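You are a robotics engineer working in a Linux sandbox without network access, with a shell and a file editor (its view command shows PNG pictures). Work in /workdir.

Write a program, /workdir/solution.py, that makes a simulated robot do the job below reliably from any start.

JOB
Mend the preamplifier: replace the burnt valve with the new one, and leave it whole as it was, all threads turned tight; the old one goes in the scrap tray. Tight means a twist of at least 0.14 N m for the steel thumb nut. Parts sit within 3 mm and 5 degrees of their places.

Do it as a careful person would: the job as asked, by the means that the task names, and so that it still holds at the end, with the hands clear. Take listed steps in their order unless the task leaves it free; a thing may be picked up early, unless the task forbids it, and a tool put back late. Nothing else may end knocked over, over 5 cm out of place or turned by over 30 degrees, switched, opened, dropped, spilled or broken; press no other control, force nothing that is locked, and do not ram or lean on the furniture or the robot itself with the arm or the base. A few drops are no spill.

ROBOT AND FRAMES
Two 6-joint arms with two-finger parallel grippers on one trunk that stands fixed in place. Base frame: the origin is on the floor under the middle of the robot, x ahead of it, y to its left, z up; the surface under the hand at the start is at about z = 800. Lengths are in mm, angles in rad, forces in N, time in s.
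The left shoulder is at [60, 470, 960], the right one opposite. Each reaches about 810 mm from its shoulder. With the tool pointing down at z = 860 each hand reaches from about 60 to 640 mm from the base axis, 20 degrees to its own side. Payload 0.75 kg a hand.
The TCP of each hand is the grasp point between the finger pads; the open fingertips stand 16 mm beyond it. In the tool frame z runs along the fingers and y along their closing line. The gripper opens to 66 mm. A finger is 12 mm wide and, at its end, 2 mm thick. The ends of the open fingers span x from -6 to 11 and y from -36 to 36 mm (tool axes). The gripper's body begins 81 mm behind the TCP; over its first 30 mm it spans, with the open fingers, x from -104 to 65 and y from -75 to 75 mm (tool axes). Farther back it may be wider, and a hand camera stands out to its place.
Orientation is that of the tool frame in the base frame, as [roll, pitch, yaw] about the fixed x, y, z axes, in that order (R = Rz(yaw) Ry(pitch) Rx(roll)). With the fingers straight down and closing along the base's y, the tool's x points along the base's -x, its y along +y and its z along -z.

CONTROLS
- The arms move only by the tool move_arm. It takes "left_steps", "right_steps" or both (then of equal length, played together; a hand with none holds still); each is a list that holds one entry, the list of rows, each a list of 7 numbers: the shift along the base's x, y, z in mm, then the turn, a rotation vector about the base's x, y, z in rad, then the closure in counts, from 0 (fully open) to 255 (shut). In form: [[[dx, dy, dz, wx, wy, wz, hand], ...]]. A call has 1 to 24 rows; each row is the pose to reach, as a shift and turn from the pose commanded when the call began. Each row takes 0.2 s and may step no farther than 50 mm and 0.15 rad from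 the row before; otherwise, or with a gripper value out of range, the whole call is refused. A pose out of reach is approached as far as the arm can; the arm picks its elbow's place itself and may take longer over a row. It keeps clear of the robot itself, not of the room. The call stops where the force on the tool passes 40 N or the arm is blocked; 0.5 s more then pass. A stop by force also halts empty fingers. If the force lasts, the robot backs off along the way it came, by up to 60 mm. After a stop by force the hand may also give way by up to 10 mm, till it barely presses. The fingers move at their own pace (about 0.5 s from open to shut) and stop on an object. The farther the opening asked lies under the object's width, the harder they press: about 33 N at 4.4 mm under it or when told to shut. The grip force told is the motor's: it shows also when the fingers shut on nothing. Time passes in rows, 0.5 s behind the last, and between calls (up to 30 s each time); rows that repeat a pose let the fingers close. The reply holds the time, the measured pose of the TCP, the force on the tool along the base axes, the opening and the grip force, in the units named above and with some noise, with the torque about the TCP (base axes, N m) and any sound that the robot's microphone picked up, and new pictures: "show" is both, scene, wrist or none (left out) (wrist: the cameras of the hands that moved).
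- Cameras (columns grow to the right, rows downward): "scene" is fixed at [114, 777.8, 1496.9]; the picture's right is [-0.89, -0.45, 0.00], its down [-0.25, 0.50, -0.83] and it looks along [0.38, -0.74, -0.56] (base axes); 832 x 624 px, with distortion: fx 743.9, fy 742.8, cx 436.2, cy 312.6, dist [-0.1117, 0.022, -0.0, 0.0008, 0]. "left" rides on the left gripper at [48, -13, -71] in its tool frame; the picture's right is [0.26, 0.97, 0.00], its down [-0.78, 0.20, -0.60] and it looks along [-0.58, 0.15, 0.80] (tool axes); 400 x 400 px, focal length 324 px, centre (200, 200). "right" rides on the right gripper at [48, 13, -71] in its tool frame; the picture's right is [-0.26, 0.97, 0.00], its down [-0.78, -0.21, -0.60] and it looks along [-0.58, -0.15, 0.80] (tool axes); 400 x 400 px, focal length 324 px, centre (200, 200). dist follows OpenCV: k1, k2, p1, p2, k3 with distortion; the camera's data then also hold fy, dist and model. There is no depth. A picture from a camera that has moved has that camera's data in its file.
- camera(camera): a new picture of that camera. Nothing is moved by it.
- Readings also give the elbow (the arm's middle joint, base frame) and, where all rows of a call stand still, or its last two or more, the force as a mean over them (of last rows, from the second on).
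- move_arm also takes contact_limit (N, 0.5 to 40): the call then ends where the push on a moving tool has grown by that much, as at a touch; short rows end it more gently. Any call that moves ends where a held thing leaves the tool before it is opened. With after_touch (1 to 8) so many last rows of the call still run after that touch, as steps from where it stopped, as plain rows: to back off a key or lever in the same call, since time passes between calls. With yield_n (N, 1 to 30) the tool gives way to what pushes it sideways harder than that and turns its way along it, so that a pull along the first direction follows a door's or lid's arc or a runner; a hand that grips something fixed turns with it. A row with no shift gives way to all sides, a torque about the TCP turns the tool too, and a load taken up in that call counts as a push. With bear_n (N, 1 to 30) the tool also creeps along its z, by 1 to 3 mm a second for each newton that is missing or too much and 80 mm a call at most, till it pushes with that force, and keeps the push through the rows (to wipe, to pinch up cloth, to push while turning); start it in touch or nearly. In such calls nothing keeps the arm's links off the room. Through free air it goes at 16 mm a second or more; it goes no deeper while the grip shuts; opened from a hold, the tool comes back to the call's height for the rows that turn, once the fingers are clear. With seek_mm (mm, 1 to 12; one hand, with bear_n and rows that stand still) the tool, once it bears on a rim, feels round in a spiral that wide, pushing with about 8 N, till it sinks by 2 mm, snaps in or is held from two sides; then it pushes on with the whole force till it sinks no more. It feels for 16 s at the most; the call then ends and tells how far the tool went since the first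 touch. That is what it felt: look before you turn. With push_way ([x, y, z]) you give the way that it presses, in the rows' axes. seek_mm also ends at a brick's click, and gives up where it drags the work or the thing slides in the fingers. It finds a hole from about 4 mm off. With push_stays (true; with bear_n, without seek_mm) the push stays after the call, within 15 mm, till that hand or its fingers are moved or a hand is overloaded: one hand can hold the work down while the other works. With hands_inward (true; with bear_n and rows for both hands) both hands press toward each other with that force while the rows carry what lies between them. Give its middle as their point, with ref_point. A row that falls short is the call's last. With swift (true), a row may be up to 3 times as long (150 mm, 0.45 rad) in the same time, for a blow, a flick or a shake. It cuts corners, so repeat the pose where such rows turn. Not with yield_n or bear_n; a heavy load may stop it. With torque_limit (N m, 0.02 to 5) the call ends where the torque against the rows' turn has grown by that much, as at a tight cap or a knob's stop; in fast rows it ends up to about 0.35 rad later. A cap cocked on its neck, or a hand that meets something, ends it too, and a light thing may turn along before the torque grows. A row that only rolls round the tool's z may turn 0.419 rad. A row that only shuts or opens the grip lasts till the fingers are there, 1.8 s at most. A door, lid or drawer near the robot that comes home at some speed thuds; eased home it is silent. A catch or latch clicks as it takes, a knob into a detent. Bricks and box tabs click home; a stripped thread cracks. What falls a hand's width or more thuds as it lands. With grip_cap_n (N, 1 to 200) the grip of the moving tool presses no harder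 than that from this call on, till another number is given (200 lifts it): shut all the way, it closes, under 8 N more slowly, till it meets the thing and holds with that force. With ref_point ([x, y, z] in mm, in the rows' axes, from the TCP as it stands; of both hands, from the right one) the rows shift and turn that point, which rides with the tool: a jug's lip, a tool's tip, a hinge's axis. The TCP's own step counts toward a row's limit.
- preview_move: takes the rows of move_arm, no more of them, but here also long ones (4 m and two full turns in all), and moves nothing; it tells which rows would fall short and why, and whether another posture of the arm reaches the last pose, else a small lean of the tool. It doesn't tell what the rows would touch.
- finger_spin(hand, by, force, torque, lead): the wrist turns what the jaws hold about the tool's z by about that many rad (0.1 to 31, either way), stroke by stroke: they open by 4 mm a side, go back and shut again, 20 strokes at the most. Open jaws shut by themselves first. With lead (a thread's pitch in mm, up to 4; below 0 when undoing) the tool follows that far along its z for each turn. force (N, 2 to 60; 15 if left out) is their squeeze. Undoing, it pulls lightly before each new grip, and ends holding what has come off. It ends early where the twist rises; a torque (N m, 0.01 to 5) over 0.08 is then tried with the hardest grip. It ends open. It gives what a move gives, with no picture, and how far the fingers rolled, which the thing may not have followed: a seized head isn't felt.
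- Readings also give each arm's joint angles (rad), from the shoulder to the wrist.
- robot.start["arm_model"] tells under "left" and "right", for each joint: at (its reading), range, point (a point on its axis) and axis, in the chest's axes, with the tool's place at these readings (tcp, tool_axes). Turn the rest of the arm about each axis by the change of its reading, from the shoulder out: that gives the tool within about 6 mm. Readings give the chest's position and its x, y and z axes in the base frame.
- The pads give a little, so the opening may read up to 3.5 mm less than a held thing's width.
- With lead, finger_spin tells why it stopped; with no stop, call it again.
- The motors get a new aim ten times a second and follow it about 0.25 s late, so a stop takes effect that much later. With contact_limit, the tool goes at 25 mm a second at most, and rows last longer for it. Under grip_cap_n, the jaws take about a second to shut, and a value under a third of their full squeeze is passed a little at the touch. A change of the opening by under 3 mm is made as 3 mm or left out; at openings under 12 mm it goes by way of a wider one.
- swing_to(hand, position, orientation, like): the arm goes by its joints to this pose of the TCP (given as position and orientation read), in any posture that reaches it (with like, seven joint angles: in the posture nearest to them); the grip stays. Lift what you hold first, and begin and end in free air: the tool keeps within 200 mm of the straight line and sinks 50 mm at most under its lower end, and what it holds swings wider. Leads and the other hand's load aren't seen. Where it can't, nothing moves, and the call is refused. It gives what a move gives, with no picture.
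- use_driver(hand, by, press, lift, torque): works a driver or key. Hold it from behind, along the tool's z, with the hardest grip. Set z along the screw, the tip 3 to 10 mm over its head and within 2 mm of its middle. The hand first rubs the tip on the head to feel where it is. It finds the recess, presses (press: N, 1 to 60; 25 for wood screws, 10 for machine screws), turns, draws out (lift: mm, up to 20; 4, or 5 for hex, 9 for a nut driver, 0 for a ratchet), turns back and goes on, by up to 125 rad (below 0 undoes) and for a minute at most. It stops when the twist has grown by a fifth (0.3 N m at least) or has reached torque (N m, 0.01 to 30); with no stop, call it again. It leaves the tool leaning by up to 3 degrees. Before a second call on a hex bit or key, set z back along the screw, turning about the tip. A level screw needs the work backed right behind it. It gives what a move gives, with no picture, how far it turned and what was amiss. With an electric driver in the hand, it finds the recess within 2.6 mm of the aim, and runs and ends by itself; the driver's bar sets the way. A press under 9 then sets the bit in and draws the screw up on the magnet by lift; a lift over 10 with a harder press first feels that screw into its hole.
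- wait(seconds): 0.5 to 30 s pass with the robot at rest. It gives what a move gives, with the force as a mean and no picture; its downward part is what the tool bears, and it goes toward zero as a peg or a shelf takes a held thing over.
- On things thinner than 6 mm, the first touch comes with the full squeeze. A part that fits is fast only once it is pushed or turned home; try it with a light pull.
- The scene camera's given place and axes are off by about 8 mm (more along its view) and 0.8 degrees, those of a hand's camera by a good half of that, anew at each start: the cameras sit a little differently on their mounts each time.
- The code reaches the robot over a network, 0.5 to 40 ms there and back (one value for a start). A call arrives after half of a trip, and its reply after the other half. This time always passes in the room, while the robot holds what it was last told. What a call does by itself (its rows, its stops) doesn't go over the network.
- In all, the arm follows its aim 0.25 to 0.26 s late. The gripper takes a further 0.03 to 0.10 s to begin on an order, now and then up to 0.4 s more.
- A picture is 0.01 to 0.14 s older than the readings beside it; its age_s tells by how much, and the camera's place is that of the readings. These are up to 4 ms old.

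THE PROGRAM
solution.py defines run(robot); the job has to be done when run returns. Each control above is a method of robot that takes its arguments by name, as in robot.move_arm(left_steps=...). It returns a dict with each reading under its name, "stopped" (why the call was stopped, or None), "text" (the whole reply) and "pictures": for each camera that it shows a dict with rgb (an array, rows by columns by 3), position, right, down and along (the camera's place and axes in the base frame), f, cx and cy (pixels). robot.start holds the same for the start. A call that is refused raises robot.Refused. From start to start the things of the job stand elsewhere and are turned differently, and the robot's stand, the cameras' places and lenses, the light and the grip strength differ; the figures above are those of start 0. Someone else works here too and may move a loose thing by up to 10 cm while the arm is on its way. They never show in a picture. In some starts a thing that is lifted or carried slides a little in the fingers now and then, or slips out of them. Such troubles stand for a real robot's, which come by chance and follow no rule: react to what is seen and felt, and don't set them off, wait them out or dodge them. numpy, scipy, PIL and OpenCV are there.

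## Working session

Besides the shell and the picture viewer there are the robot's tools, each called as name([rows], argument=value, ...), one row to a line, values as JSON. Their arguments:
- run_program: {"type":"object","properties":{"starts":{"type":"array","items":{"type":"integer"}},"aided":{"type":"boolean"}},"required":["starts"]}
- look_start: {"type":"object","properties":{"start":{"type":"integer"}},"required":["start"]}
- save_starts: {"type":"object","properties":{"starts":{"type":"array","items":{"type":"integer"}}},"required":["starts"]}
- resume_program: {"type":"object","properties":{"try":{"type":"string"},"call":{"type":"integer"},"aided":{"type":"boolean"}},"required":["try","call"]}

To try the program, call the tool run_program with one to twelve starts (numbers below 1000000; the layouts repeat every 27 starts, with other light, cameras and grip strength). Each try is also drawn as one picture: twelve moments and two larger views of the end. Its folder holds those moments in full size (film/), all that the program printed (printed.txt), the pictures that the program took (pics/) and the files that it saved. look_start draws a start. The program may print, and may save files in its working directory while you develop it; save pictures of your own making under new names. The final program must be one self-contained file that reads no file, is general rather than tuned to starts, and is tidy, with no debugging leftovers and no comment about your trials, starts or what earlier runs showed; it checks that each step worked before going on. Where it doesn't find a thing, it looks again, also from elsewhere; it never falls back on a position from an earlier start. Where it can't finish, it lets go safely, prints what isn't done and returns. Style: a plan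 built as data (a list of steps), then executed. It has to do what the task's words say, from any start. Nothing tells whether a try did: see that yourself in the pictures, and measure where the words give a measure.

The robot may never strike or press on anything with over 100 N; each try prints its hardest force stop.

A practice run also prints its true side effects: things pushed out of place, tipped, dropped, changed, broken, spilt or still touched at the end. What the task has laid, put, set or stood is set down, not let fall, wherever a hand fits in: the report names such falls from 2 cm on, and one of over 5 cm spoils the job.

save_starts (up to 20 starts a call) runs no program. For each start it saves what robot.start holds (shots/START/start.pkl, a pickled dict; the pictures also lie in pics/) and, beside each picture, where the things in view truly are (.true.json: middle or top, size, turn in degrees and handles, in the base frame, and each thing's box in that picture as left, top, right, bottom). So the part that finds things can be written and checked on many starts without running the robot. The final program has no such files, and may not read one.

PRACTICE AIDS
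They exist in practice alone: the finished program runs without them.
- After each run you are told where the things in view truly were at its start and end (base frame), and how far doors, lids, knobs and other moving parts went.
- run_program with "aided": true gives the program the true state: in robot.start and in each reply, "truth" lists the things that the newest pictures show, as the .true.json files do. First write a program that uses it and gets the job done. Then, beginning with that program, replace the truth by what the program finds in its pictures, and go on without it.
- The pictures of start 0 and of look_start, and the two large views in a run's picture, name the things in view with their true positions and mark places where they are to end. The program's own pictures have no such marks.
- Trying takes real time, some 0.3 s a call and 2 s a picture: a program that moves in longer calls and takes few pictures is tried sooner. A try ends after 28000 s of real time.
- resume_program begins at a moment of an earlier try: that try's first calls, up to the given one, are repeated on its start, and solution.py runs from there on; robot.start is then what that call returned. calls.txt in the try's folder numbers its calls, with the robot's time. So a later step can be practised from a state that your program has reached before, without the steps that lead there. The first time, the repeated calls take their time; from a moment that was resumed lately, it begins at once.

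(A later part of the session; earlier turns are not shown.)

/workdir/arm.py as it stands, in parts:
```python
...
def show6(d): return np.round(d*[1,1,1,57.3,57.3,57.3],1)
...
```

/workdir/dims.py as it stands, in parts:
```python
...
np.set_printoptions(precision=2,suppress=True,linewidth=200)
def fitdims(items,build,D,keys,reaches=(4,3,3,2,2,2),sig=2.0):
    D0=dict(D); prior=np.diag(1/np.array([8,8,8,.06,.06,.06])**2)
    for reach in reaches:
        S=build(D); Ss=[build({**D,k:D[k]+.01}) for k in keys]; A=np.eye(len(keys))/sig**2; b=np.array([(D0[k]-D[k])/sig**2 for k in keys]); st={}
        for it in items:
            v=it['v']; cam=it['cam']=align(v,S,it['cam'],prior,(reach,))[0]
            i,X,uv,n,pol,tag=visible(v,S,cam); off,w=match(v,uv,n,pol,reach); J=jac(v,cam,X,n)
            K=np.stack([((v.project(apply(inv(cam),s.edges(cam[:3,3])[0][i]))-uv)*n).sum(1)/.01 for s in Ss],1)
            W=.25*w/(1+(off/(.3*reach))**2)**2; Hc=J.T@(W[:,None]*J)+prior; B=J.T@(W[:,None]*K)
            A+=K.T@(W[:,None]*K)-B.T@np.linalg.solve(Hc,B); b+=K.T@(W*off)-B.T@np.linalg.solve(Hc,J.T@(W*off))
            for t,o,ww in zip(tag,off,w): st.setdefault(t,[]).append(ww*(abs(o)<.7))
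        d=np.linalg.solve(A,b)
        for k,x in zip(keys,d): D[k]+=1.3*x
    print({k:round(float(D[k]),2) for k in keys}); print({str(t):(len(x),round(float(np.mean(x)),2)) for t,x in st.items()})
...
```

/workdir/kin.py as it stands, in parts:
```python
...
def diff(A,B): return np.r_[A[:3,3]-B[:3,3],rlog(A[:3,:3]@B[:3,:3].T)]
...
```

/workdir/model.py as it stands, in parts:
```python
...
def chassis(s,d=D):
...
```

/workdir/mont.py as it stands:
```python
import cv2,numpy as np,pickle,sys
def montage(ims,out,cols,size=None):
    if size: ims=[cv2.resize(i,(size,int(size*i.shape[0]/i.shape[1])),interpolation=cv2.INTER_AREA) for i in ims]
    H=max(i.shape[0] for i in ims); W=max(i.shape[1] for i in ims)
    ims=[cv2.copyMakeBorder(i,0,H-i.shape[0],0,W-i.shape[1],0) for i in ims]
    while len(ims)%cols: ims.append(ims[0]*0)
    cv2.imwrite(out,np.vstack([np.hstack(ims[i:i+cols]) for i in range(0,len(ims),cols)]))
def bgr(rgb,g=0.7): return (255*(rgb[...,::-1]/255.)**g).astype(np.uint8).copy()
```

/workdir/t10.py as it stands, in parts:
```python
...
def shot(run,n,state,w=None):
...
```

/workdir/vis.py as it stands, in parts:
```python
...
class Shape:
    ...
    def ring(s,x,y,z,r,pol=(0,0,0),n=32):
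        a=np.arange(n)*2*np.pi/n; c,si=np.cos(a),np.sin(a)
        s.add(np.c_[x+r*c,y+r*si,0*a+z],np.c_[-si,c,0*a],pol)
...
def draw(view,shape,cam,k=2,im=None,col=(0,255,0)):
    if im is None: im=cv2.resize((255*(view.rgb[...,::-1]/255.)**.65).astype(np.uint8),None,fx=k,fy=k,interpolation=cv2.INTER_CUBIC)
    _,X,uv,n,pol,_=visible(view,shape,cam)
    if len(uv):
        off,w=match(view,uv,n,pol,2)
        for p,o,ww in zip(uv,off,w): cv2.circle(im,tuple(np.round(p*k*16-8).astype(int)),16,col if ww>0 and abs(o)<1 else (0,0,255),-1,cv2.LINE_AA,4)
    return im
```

View /workdir/v/a.png

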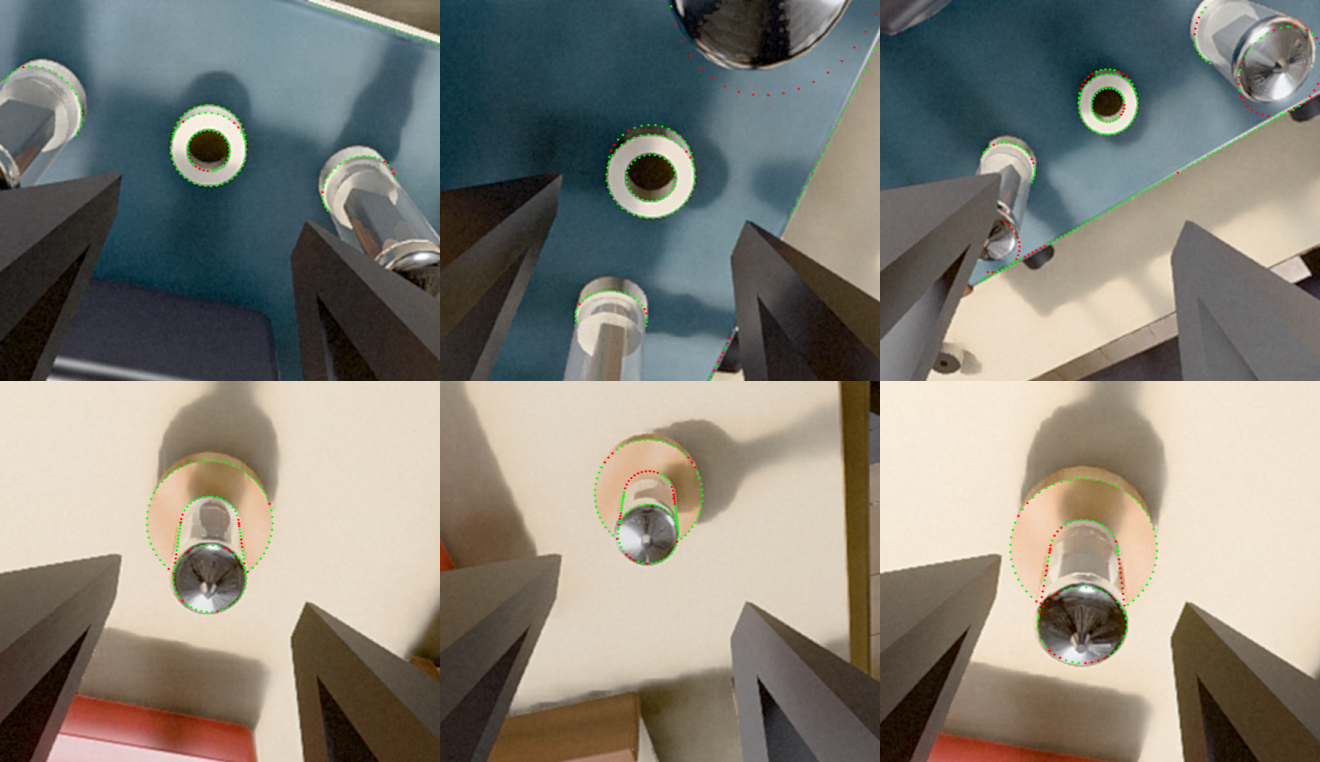

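```bash
cd /workdir; sed -i 's/def fitdims(items,build,D,keys,reaches=(4,3,3,2,2,2),sig=2.0):/def fitdims(items,build,D,keys,reaches=(4,3,3,2,2,2),sig=2.0,cs=(8,.06)):/; s/prior=np.diag(1\/np.array(\[8,8,8,.06,.06,.06\])\*\*2)/prior=np.diag(1\/np.repeat(cs,3)**2); [it.setdefault("cam0",it["cam"]) for it in items]/; s/align(v,S,it\[.cam.\],prior,(reach,))/align(v,S,it["cam0"],prior,(reach,),it["cam"])/' dims.py
cat > t11.py <<'EOF'
from t10 import *
from dims import fitdims
A='runs/018_start19/state_new.pkl'
def valve(d,x=0,y=0,z=0):
    s=Shape(); s.name='side'; s.cyl(x,y,d['vr'],z+d['v0'],z+d['v2'],sides=14); s.name='rim'; s.ring(x,y,z+d['v2'],d['vr'],n=40); s.name='skirt'; s.ring(x,y,z+d['v1'],d['vr'],n=40); s.name='foot'; s.ring(x,y,z+d['v0'],d['vr'],n=40)
    return s
it=[dict(zip(('v','cam'),shot('018_start19',n,A,40))) for n in(338,340,343,345)]
e=dict(vr=9.8,v0=7,v1=40,v2=44,hr=19.5,x=-80,y=-210)
def nv(e):
    s=valve(e,e['x'],e['y'],820); s.name='holder'; s.ring(e['x'],e['y'],827,e['hr'],n=60); s.cyl(e['x'],e['y'],e['hr'],815,827);s.name='hfoot'; s.ring(e['x'],e['y'],815,e['hr'],n=60); return s
fitdims(it,nv,e,list(e),(8,6,5,4,3,3,2,2,2),3,(.5,.003))
print([show6(diff(i['cam'],i['cam0'])) for i in it])
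ims=[draw(i['v'],nv(e),i['cam'],4)[80:800,500:1050] for i in it[1:4:2]]
ims+=[cv2.resize(it[3]['v'].rgb[20:200,125:262,::-1],None,fx=4,fy=4,interpolation=cv2.INTER_CUBIC)]
B='runs/016_start19/state_valve.pkl'
it=[dict(zip(('v','cam'),shot('016_start19',n,B,50))) for n in(307,310,312)]
def bv(e):
    s=chassis(Shape()); s.cyls=[c for c in s.cyls if abs(c[1])!=50]
    s.name='side'; s.cyl(0,0,e['vr'],862+e['v0'],862+e['v2'],sides=14); s.name='rim'; s.ring(0,0,862+e['v2'],e['vr'],n=40); s.name='foot'; s.ring(0,0,862+e['v0'],e['vr'],n=40)
    for k in(-1,1):
        s.name='trim'; s.ring(0,k*50,e['tz'],e['tr'],n=40); s.name='tskirt'; s.ring(0,k*50,e['tz1'],e['tr'],n=40); s.cyl(0,k*50,e['tr'],867,e['tz'])
    return s
e=dict(vr=9.8,v0=6,v2=44,tz=921,tz1=917,tr=11)
fitdims(it,bv,e,list(e),(8,6,5,4,3,3,2,2,2),3,(.5,.003))
ims+=[draw(it[2]['v'],bv(e),it[2]['cam'],3)[100:820,300:850]]
montage(ims,'v/a.png',4,340)
EOF
python3 t11.py
```

```text
{'vr': 9.37, 'v0': 6.11, 'v1': 38.15, 'v2': 44.57, 'hr': 19.92, 'x': -79.83, 'y': -209.61}
{'rim': (160, 0.64), 'skirt': (82, 0.36), 'foot': (82, 0.18), 'holder': (192, 0.65), 'hfoot': (102, 0.72), 'side': (112, 0.4)}
[array([-0.1, -0.3,  0.1, -0.1,  0. , -0. ]), array([-0.2,  0. , -0. ,  0. ,  0.1,  0. ]), array([-0.4,  0.3,  0. ,  0.1,  0.1,  0.1]), array([-0. ,  0.1,  0. ,  0. ,  0. ,  0. ])]
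{'vr': 9.66, 'v0': 7.29, 'v2': 44.01, 'tz': 921.47, 'tz1': 918.98, 'tr': 10.73}
{'front': (155, 0.52), 'back': (6, 0.0), 'inner': (72, 0.92), 'outer': (75, 0.52), 'cheekend': (16, 0.25), 'cap': (10, 0.7), 'rim': (120, 0.29), 'foot': (61, 0.31), 'trim': (151, 0.55), 'tskirt': (95, 0.39), 'post': (94, 0.57), 'side': (84, 0.4)}
```

View /workdir/v/a.png

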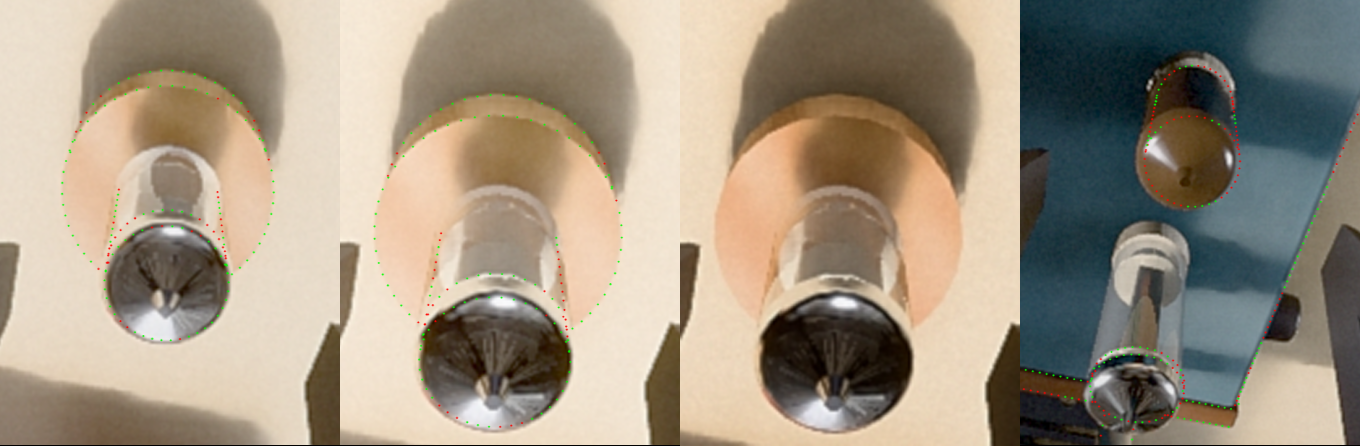

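```bash
cd /workdir && ls && wc -l *.py
```

```text
__pycache__
arm.py
dev.py
dims.py
fing.py
fits.pkl
fits2.pkl
id.pkl
kin.py
model.py
mont.py
pics
runs
shots
sk.py
solution.py
start0
summ.py
t1.py
t10.py
t11.py
t2.py
t3.py
t4.py
t5.py
t6.py
t7.py
t8.py
t9.py
v
vis.py
zoom.py
   92 arm.py
   19 dev.py
   23 dims.py
   53 fing.py
   26 kin.py
   80 model.py
    8 mont.py
   64 sk.py
   29 solution.py
   16 summ.py
   34 t1.py
   40 t10.py
   26 t11.py
   14 t2.py
   17 t3.py
   10 t4.py
   21 t5.py
   21 t6.py
    8 t7.py
   12 t8.py
   19 t9.py
  105 vis.py
   15 zoom.py
  752 total
```

```bash
cd /workdir && cat kin.py vis.py model.py
```

```text
import numpy as np
from scipy.spatial.transform import Rotation as Rot
def rv(w): return Rot.from_rotvec(w).as_matrix()
def rlog(R): return Rot.from_matrix(R).as_rotvec()
def pose(p,R=np.eye(3)):
    T=np.eye(4); T[:3,:3]=R; T[:3,3]=p; return T
def readpose(r,h): return pose(r[h+'_position'],Rot.from_euler('xyz',r[h+'_orientation']).as_matrix())
def joints(r,h): return np.array(r[h+'_joint angles'])[[0,1,3,4,5,6]]
LINKS=np.array([[0,0,0],[0,0,0],[59.55,0,300],[0,0,300],[0,0,0],[0,0,0]],float)
def fk(h,q,tool=199.7):
    s=1 if h=='left' else -1
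    axes=np.array([[0,0,-s],[0,1,0],[0,1,0],[0,0,-s],[0,1,0],[0,0,-s]],float)
    p=np.array([60,470.*s,960]); R=np.eye(3); P=[];A=[]
    for l,a,v in zip(LINKS,axes,q):
        p=p+R@l; P.append(p); A.append(R@a); R=R@rv(a*v)
    p=p+R@[0,0,tool]
    J=np.vstack([np.cross(A,p-np.array(P)).T,np.array(A).T])
    return pose(p,R),J
def diff(A,B): return np.r_[A[:3,3]-B[:3,3],rlog(A[:3,:3]@B[:3,:3].T)]
def ik(h,T,q):
    q=np.array(q,float)
    for i in range(30):
        F,J=fk(h,q); e=diff(T,F)
        if np.abs(e).max()<1e-5: break
        q+=np.clip(np.linalg.solve(J,e),-.3,.3)
    return q
import numpy as np, cv2
from kin import *
inv=np.linalg.inv
def apply(T,X): return X@T[:3,:3].T+T[:3,3]
def unit(v): return v/np.maximum(np.linalg.norm(v,axis=-1,keepdims=True),1e-9)
def nudge(T,d): return pose(T[:3,3]+d[:3],rv(d[3:])@T[:3,:3])
def sample(img,uv):
    shp=uv.shape[:-1]; m=(uv.reshape(-1,shp[-1] if len(shp)>1 else 1,2)-0.5).astype(np.float32)
    return cv2.remap(img,m,None,cv2.INTER_LINEAR,borderMode=cv2.BORDER_CONSTANT).reshape(*shp,-1)
class View:
    def __init__(s,pic):
        s.rgb=np.ascontiguousarray(pic['rgb']); s.h,s.w=s.rgb.shape[:2]
        s.f=np.array([pic['f'],pic.get('fy',pic['f'])]); s.c=np.array([pic['cx'],pic['cy']]); s.k=pic.get('dist',[0,0])
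        u,_,vt=np.linalg.svd(np.array([pic['right'],pic['down'],pic['along']]).T); s.given=pose(pic['position'],u@vt)
        s.tone=np.log(cv2.GaussianBlur(s.rgb.astype(np.float32),(0,0),0.9)+25)
        s.gx=cv2.Sobel(s.tone,cv2.CV_32F,1,0,scale=1/8); s.gy=cv2.Sobel(s.tone,cv2.CV_32F,0,1,scale=1/8)
        s.hidden=np.zeros((s.h,s.w),np.uint8)
    def project(s,X):
        n=X[...,:2]/np.maximum(X[...,2:],1); r2=np.minimum((n**2).sum(-1,keepdims=True),2)
        return n*(1+s.k[0]*r2+s.k[1]*r2**2)*s.f+s.c
    def shows(s,uv,m=3):
        ok=(uv>m).all(-1)&(uv<[s.w-m,s.h-m]).all(-1)
        i=np.clip(uv,0,[s.w-1,s.h-1]).astype(int)
        return ok&(s.hidden[i[...,1],i[...,0]]==0)
    def across(s,uv,n,pol):
        gx,gy=sample(s.gx,uv),sample(s.gy,uv); n=n[:,None,:,None]
        gn=gx*n[:,:,0]+gy*n[:,:,1]; gt=gy*n[:,:,0]-gx*n[:,:,1]
        a=np.linalg.norm(gn,axis=-1)
        signed=(gn*pol[:,None]).sum(-1)
        a=np.where(pol.any(1)[:,None],signed,a)
        return np.maximum(a-0.7*np.linalg.norm(gt,axis=-1),0)
class Shape:
    def __init__(s): s.X=[];s.T=[];s.P=[];s.tag=[];s.cyls=[];s.boxes=[];s.sides=[];s.name=''
    def add(s,X,T,pol):
        s.X.append(X); s.T.append(np.broadcast_to(T,X.shape)); s.P.append(np.broadcast_to(np.array(pol,float),X.shape)); s.tag+=[s.name]*len(X)
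    def line(s,a,b,pol=(0,0,0),step=2.5,n=None):
        a,b=np.array(a,float),np.array(b,float); n=n or max(1,int(round(np.linalg.norm(b-a)/step)))
        s.add(a+(np.arange(n)[:,None]+.5)/n*(b-a),unit(b-a),pol)
    def ring(s,x,y,z,r,pol=(0,0,0),n=32):
        a=np.arange(n)*2*np.pi/n; c,si=np.cos(a),np.sin(a)
        s.add(np.c_[x+r*c,y+r*si,0*a+z],np.c_[-si,c,0*a],pol)
    def cyl(s,x,y,r,z0,z1,sides=0):
        s.cyls.append((x,y,r,z0,z1))
        if sides: s.sides.append((x,y,r,z0,z1,sides,s.name))
    def box(s,x0,x1,y0,y1,z0,z1): s.boxes.append((min(x0,x1),min(y0,y1),z0,max(x0,x1),max(y0,y1),z1))
    def edges(s,eye):
        t=Shape()
        for x,y,r,z0,z1,n,t.name in s.sides:
            d=eye[:2]-(x,y); a=np.arctan2(d[1],d[0]); b=np.arccos(min(1,r/np.linalg.norm(d)))
            for c in (a-b,a+b):
                p=(x+r*np.cos(c),y+r*np.sin(c)); t.line((*p,z0),(*p,z1),n=n)
        return np.vstack(s.X+t.X),np.vstack(s.T+t.T),np.vstack(s.P+t.P),np.array(s.tag+t.tag)
    def covers(s,X,eye,slack=0.25):
        D=(eye-X)[:,None]+1e-9; P=X[:,None]; hit=np.zeros(len(X),bool)
        if s.boxes:
            B=np.array(s.boxes,float); a=(B[:,:3]+slack-P)/D; b=(B[:,3:]-slack-P)/D
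            lo=np.maximum(np.minimum(a,b).max(-1),0); hi=np.minimum(np.maximum(a,b).min(-1),1); hit|=(lo<hi).any(1)
        if s.cyls:
            C=np.array(s.cyls,float); o=P[...,:2]-C[:,:2]; A=(D[...,:2]**2).sum(-1); b=(o*D[...,:2]).sum(-1)
            q=np.sqrt(np.maximum(b*b-A*((o*o).sum(-1)-(C[:,2]-slack)**2),0))
            z0=(C[:,3]+slack-P[...,2])/D[...,2]; z1=(C[:,4]-slack-P[...,2])/D[...,2]
            lo=np.maximum(np.maximum((-b-q)/A,np.minimum(z0,z1)),0); hi=np.minimum(np.minimum((-b+q)/A,np.maximum(z0,z1)),1); hit|=(lo<hi).any(1)
        return hit
def visible(view,shape,cam,gap=3.0):
    X,T,P,tag=shape.edges(cam[:3,3]); C=inv(cam); Xc=apply(C,X); uv=view.project(Xc)
    t=view.project(apply(C,X+T))-uv
    ok=(Xc[:,2]>10)&view.shows(uv)&(np.linalg.norm(t,axis=1)*Xc[:,2]/view.f[0]>0.15)
    i=np.flatnonzero(ok); i=i[~shape.covers(X[i],cam[:3,3])]
    t=unit(t[i]); return i,X[i],uv[i],np.c_[t[:,1],-t[:,0]],P[i],tag[i]
def match(view,uv,n,pol,reach,floor=0.025):
    s=np.arange(-reach-1,reach+1.01,0.5); pts=uv[:,None]+s[None,:,None]*n[:,None]; t=np.c_[-n[:,1],n[:,0]][:,None]
    a=sum(view.across(pts+k*t,n,pol) for k in (-1.2,0,1.2))/3*view.shows(pts,1)
    m=a[:,1:-1]; peak=(m>=a[:,:-2])&(m>a[:,2:])&(m>floor)
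    sc=peak*np.sqrt(np.minimum(m,0.3))*np.exp(-0.5*(s[1:-1]/(0.6*reach))**2); j=sc.argmax(1); r=np.arange(len(uv))
    l,c,h=a[r,j],a[r,j+1],a[r,j+2]
    off=s[j+1]+0.25*(l-h)/np.minimum(l-2*c+h,-1e-9)
    w=np.where(sc[r,j]>0,np.minimum(c/0.08,1),0)
    return np.where(w>0,off,0),w
def slide(view,uv,n,pol,span,step=2):
    g=np.arange(-span,span+1,step,dtype=float); S=np.stack(np.meshgrid(g,g),-1).reshape(-1,2)
    k=slice(None,None,max(1,len(uv)//400))
    a=np.minimum(view.across(uv[k,None]+S,n[k],pol[k]),0.1).mean(0).reshape(len(g),len(g))
    a=cv2.GaussianBlur(a.astype(np.float32),(0,0),0.7); pk=np.flatnonzero((a==cv2.dilate(a,np.ones((3,3)))).ravel())
    return S[pk[np.argsort(-a.ravel()[pk])]]
def jac(view,cam,X,n):
    f=lambda d:(view.project(apply(inv(nudge(cam,d)),X))*n).sum(1); z=f(np.zeros(6)); h=np.r_[[1e-2]*3,[1e-4]*3]
    return np.stack([(f(np.eye(6)[k]*h[k])-z)/h[k] for k in range(6)],1)
def align(view,shape,cam0,prior,reaches=(6,4,3,2,2),start=None):
    cam=cam0 if start is None else start; H=np.zeros((6,6)); sup=0; N=0
    for reach in reaches:
        _,X,uv,n,pol,_=visible(view,shape,cam); N=len(X)
        if N<8: return cam0,np.zeros((6,6)),0,N
        off,w=match(view,uv,n,pol,reach); J=jac(view,cam,X,n); d=np.zeros(6); e=diff(cam,cam0)
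        for _ in range(5):
            r=off-J@d; W=w/(1+(r/(0.25*reach))**2)**2*0.25
            H=J.T@(W[:,None]*J); d=np.linalg.solve(H+prior,J.T@(W*off)-prior@e)
        cam=nudge(cam,d); sup=float(((np.abs(off-J@d)<1)*w).mean())
    return cam,H,sup,N
def draw(view,shape,cam,k=2,im=None,col=(0,255,0)):
    if im is None: im=cv2.resize((255*(view.rgb[...,::-1]/255.)**.65).astype(np.uint8),None,fx=k,fy=k,interpolation=cv2.INTER_CUBIC)
    _,X,uv,n,pol,_=visible(view,shape,cam)
    if len(uv):
        off,w=match(view,uv,n,pol,2)
        for p,o,ww in zip(uv,off,w): cv2.circle(im,tuple(np.round(p*k*16-8).astype(int)),16,col if ww>0 and abs(o)<1 else (0,0,255),-1,cv2.LINE_AA,4)
    return im
from vis import *
D=dict(xf=-44.5,xb=106,yb=110,zb=858.5,zc=859.5,xcf=-46,xcb=108,yc=120,zf=815,cx=80,cy=77.5,cz=901,cr=12.5,tx0=61,tx1=102,ty=42,tz=909,kx=-57,ky=76,kz=839,
  lip=75,lipz=925,lipb=925,rail=23,bar=2.8,pitch=13.2,barz=941.8,gw=25,gz=941.5,gl=105,rw=26,canr=14,canh=5,canz=921,nutr=10.8,nuth=2.5,postr=4,sockr=12,sockz=863,canb=861)
D.update(xf=-44,xb=105,yb=110,zb=859.4,zc=860.5,xcf=-46,xcb=106.5,yc=119.8,cx=80.5,cy=78,cz=901.8,cr=13.3,lipz=925.5,bar=3,barz=942,gw=25.9,gz=941.8,canr=14.2,canh=5.9,nutr=11.4,postr=4.6)
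BLUE=np.array([-1,0,1])/2**.5; LIGHT=np.ones(3)/3**.5
def chassis(s,d=D):
    xf,xb,yb,zb,zc,yc,xcf,xcb=[d[k] for k in 'xf xb yb zb zc yc xcf xcb'.split()]
    s.box(xf,xb,-yb,yb,815,zb); s.box(d['tx0'],d['tx1'],-d['ty'],d['ty'],zb,d['tz'])
    s.name='front'; s.line((xf,yb,zb),(xf,-yb,zb),BLUE,n=90)
    s.name='back'; s.line((xb,-yb,zb),(xb,yb,zb),BLUE,n=70)
    for k in(-1,1):
        s.box(xcf,xcb,k*yb,k*yc,815,zc)
        s.name='inner'; s.line((xf,k*yb,zc),(xb,k*yb,zc),-k*BLUE,n=60)
        s.name='outer'; s.line((xcf,k*yc,zc),(xcb,k*yc,zc),n=60)
        s.name='cheekend'; s.line((xcf,k*yb,818),(xcf,k*yb,zc-2),n=14); s.line((xcf,k*yc,818),(xcf,k*yc,zc-2),n=14); s.line((xcb,k*yc,818),(xcb,k*yc,zc-2),n=14)
        s.name='foot'; s.line((xcf,k*yc,d['zf']),(xcb,k*yc,d['zf']),n=30)
        s.name='cap'; s.cyl(d['cx'],k*d['cy'],d['cr'],zb,d['cz']); s.ring(d['cx'],k*d['cy'],d['cz'],d['cr'])
        s.name='post'; s.cyl(0,k*90,d['postr'],zb,940,sides=20)
        s.cyl(0,k*50,11,zb,928); s.box(d['kx'],xf,k*d['ky']-10,k*d['ky']+10,d['kz']-10,d['kz']+10)
    return s
def guard(s,d=D):
    z=d['gz']; lip=d['lip']; r=d['rail']; w=d['gw']; rw=d['rw']; gl=d['gl']
    for k in(-1,1):
        h=d['lipz']
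        s.box(-w,w,k*lip,k*gl,z-1.5,z); s.box(k*r,k*rw,-lip,lip,h,z)
        s.name='gend'; s.line((-w,k*gl,z),(w,k*gl,z),n=20); s.name='gin'; s.line((-r,k*lip,z),(r,k*lip,z),n=16)
        s.name='gside'; s.line((k*w,-gl,z),(k*w,-lip,z),n=12); s.line((k*w,gl,z),(k*w,lip,z),n=12)
        s.name='grail'; s.line((k*rw,-lip,z),(k*rw,lip,z),n=40)
        s.name='glip'; s.line((k*rw,-lip,h),(k*rw,lip,h),n=50)
    s.name='bars'
    for i in range(-5,6):
        y=i*d['pitch']; s.box(-r,r,y-d['bar'],y+d['bar'],d['barz']-1.5,d['barz'])
        for k in(-1,1) if d.get('bars',1) else (): s.line((-r,y+k*d['bar'],d['barz']),(r,y+k*d['bar'],d['barz']),n=8)
    return s
def nut(s,y,d=D,z=956):
    s.name='nut'; s.cyl(0,y,d['nutr'],z-14,z); s.ring(0,y,z,d['nutr'],n=40); s.name='nuth'; s.ring(0,y,z,d['nuth'],n=12); return s
def can(s,d=D):
    s.name='can'; s.cyl(0,0,d['canr'],d['canb'],d['canz'],sides=16); s.ring(0,0,d['canz'],d['canr'],n=40); s.ring(0,0,d['canz'],d['canh'],n=20); s.name='canb'; s.ring(0,0,d['canb'],d['canr'],n=40); return s
def whole(d=D):
    s=chassis(Shape(),d); guard(s,d); nut(s,90,d); nut(s,-90,d); can(s,d); return s
def finger(w,k,back):
    return np.array([[x,k*(w/2+y),16-t] for t in (0,back) for x in (8.2+.2*t,-1.4-.36*t) for y in (.05+.1*t,2.05+.45*t)])
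def finger_hull(view,mount,w,k,back):
    return cv2.convexHull(view.project(apply(inv(mount),finger(w,k,back))).astype(np.float32),returnPoints=False).ravel()
def hide_fingers(view,mount,w,pad=5):
    for k in(-1,1):
        V=np.vstack([finger(w,k,52),[[34,k*(w/2+y),-34] for y in(5,32)],[[-24,k*(w/2+y),-50] for y in(6,32)]])
        uv=view.project(apply(inv(mount),V))
        cv2.fillConvexPoly(view.hidden,cv2.convexHull(np.round(uv).astype(np.int32)),1)
    view.hidden=cv2.dilate(view.hidden,cv2.getStructuringElement(cv2.MORPH_ELLIPSE,(2*pad+1,)*2))
def finger_shape(view,mount,w):
    s=Shape()
    for k in(-1,1):
        V=finger(w,k,42); h=finger_hull(view,mount,w,k,42)
        for a,b in zip(h,np.roll(h,-1)):
            if min(a,b)<4: s.line(V[a],V[b],LIGHT,step=.5 if max(a,b)<4 else 1)
    return s
def fit_mount(shots,given):
    prior=np.diag(1/np.array([4,4,4,.006,.006,.006])**2); mount=given
    for reach in (30,20,12,8,5,3,2,2):
        Js=[];os=[];ws=[]
        for v,w in shots:
            _,X,uv,n,pol,_=visible(v,finger_shape(v,mount,w),mount); off,wt=match(v,uv,n,pol,reach,0.05)
            Js.append(jac(v,mount,X,n)); os.append(off); ws.append(wt)
        J,off,wt=np.vstack(Js),np.concatenate(os),np.concatenate(ws); d=np.zeros(6)
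        for _ in range(6):
            W=.25*wt/(1+((off-J@d)/(.3*reach))**2)**2; d=np.linalg.solve(J.T@(W[:,None]*J)+prior,J.T@(W*off)-prior@diff(mount,given))
        mount=nudge(mount,d)
    return mount,float(((np.abs(off-J@d)<1)*wt).mean())
def search(view,shape,cam0,prior,span=40,tries=2,rolls=(0,)):
    best=(cam0,np.zeros((6,6)),0,0)
    for roll in rolls:
        cam=nudge(cam0,np.r_[0,0,0,cam0[:3,2]*roll])
        _,X,uv,n,pol,_=visible(view,shape,cam)
        if len(X)<20: continue
        for s in slide(view,uv,n,pol,span)[:tries]:
            w=cam[:3,:3]@np.array([s[1],-s[0],0])/view.f[0]*0.85
            r=align(view,shape,cam0,prior,(8,6,5,4,3,2,2) if span>12 else (5,4,3,2,2),nudge(cam,np.r_[0,0,0,w]))
            if r[2]*r[3]**.5>best[2]*best[3]**.5: best=r
    return best
```

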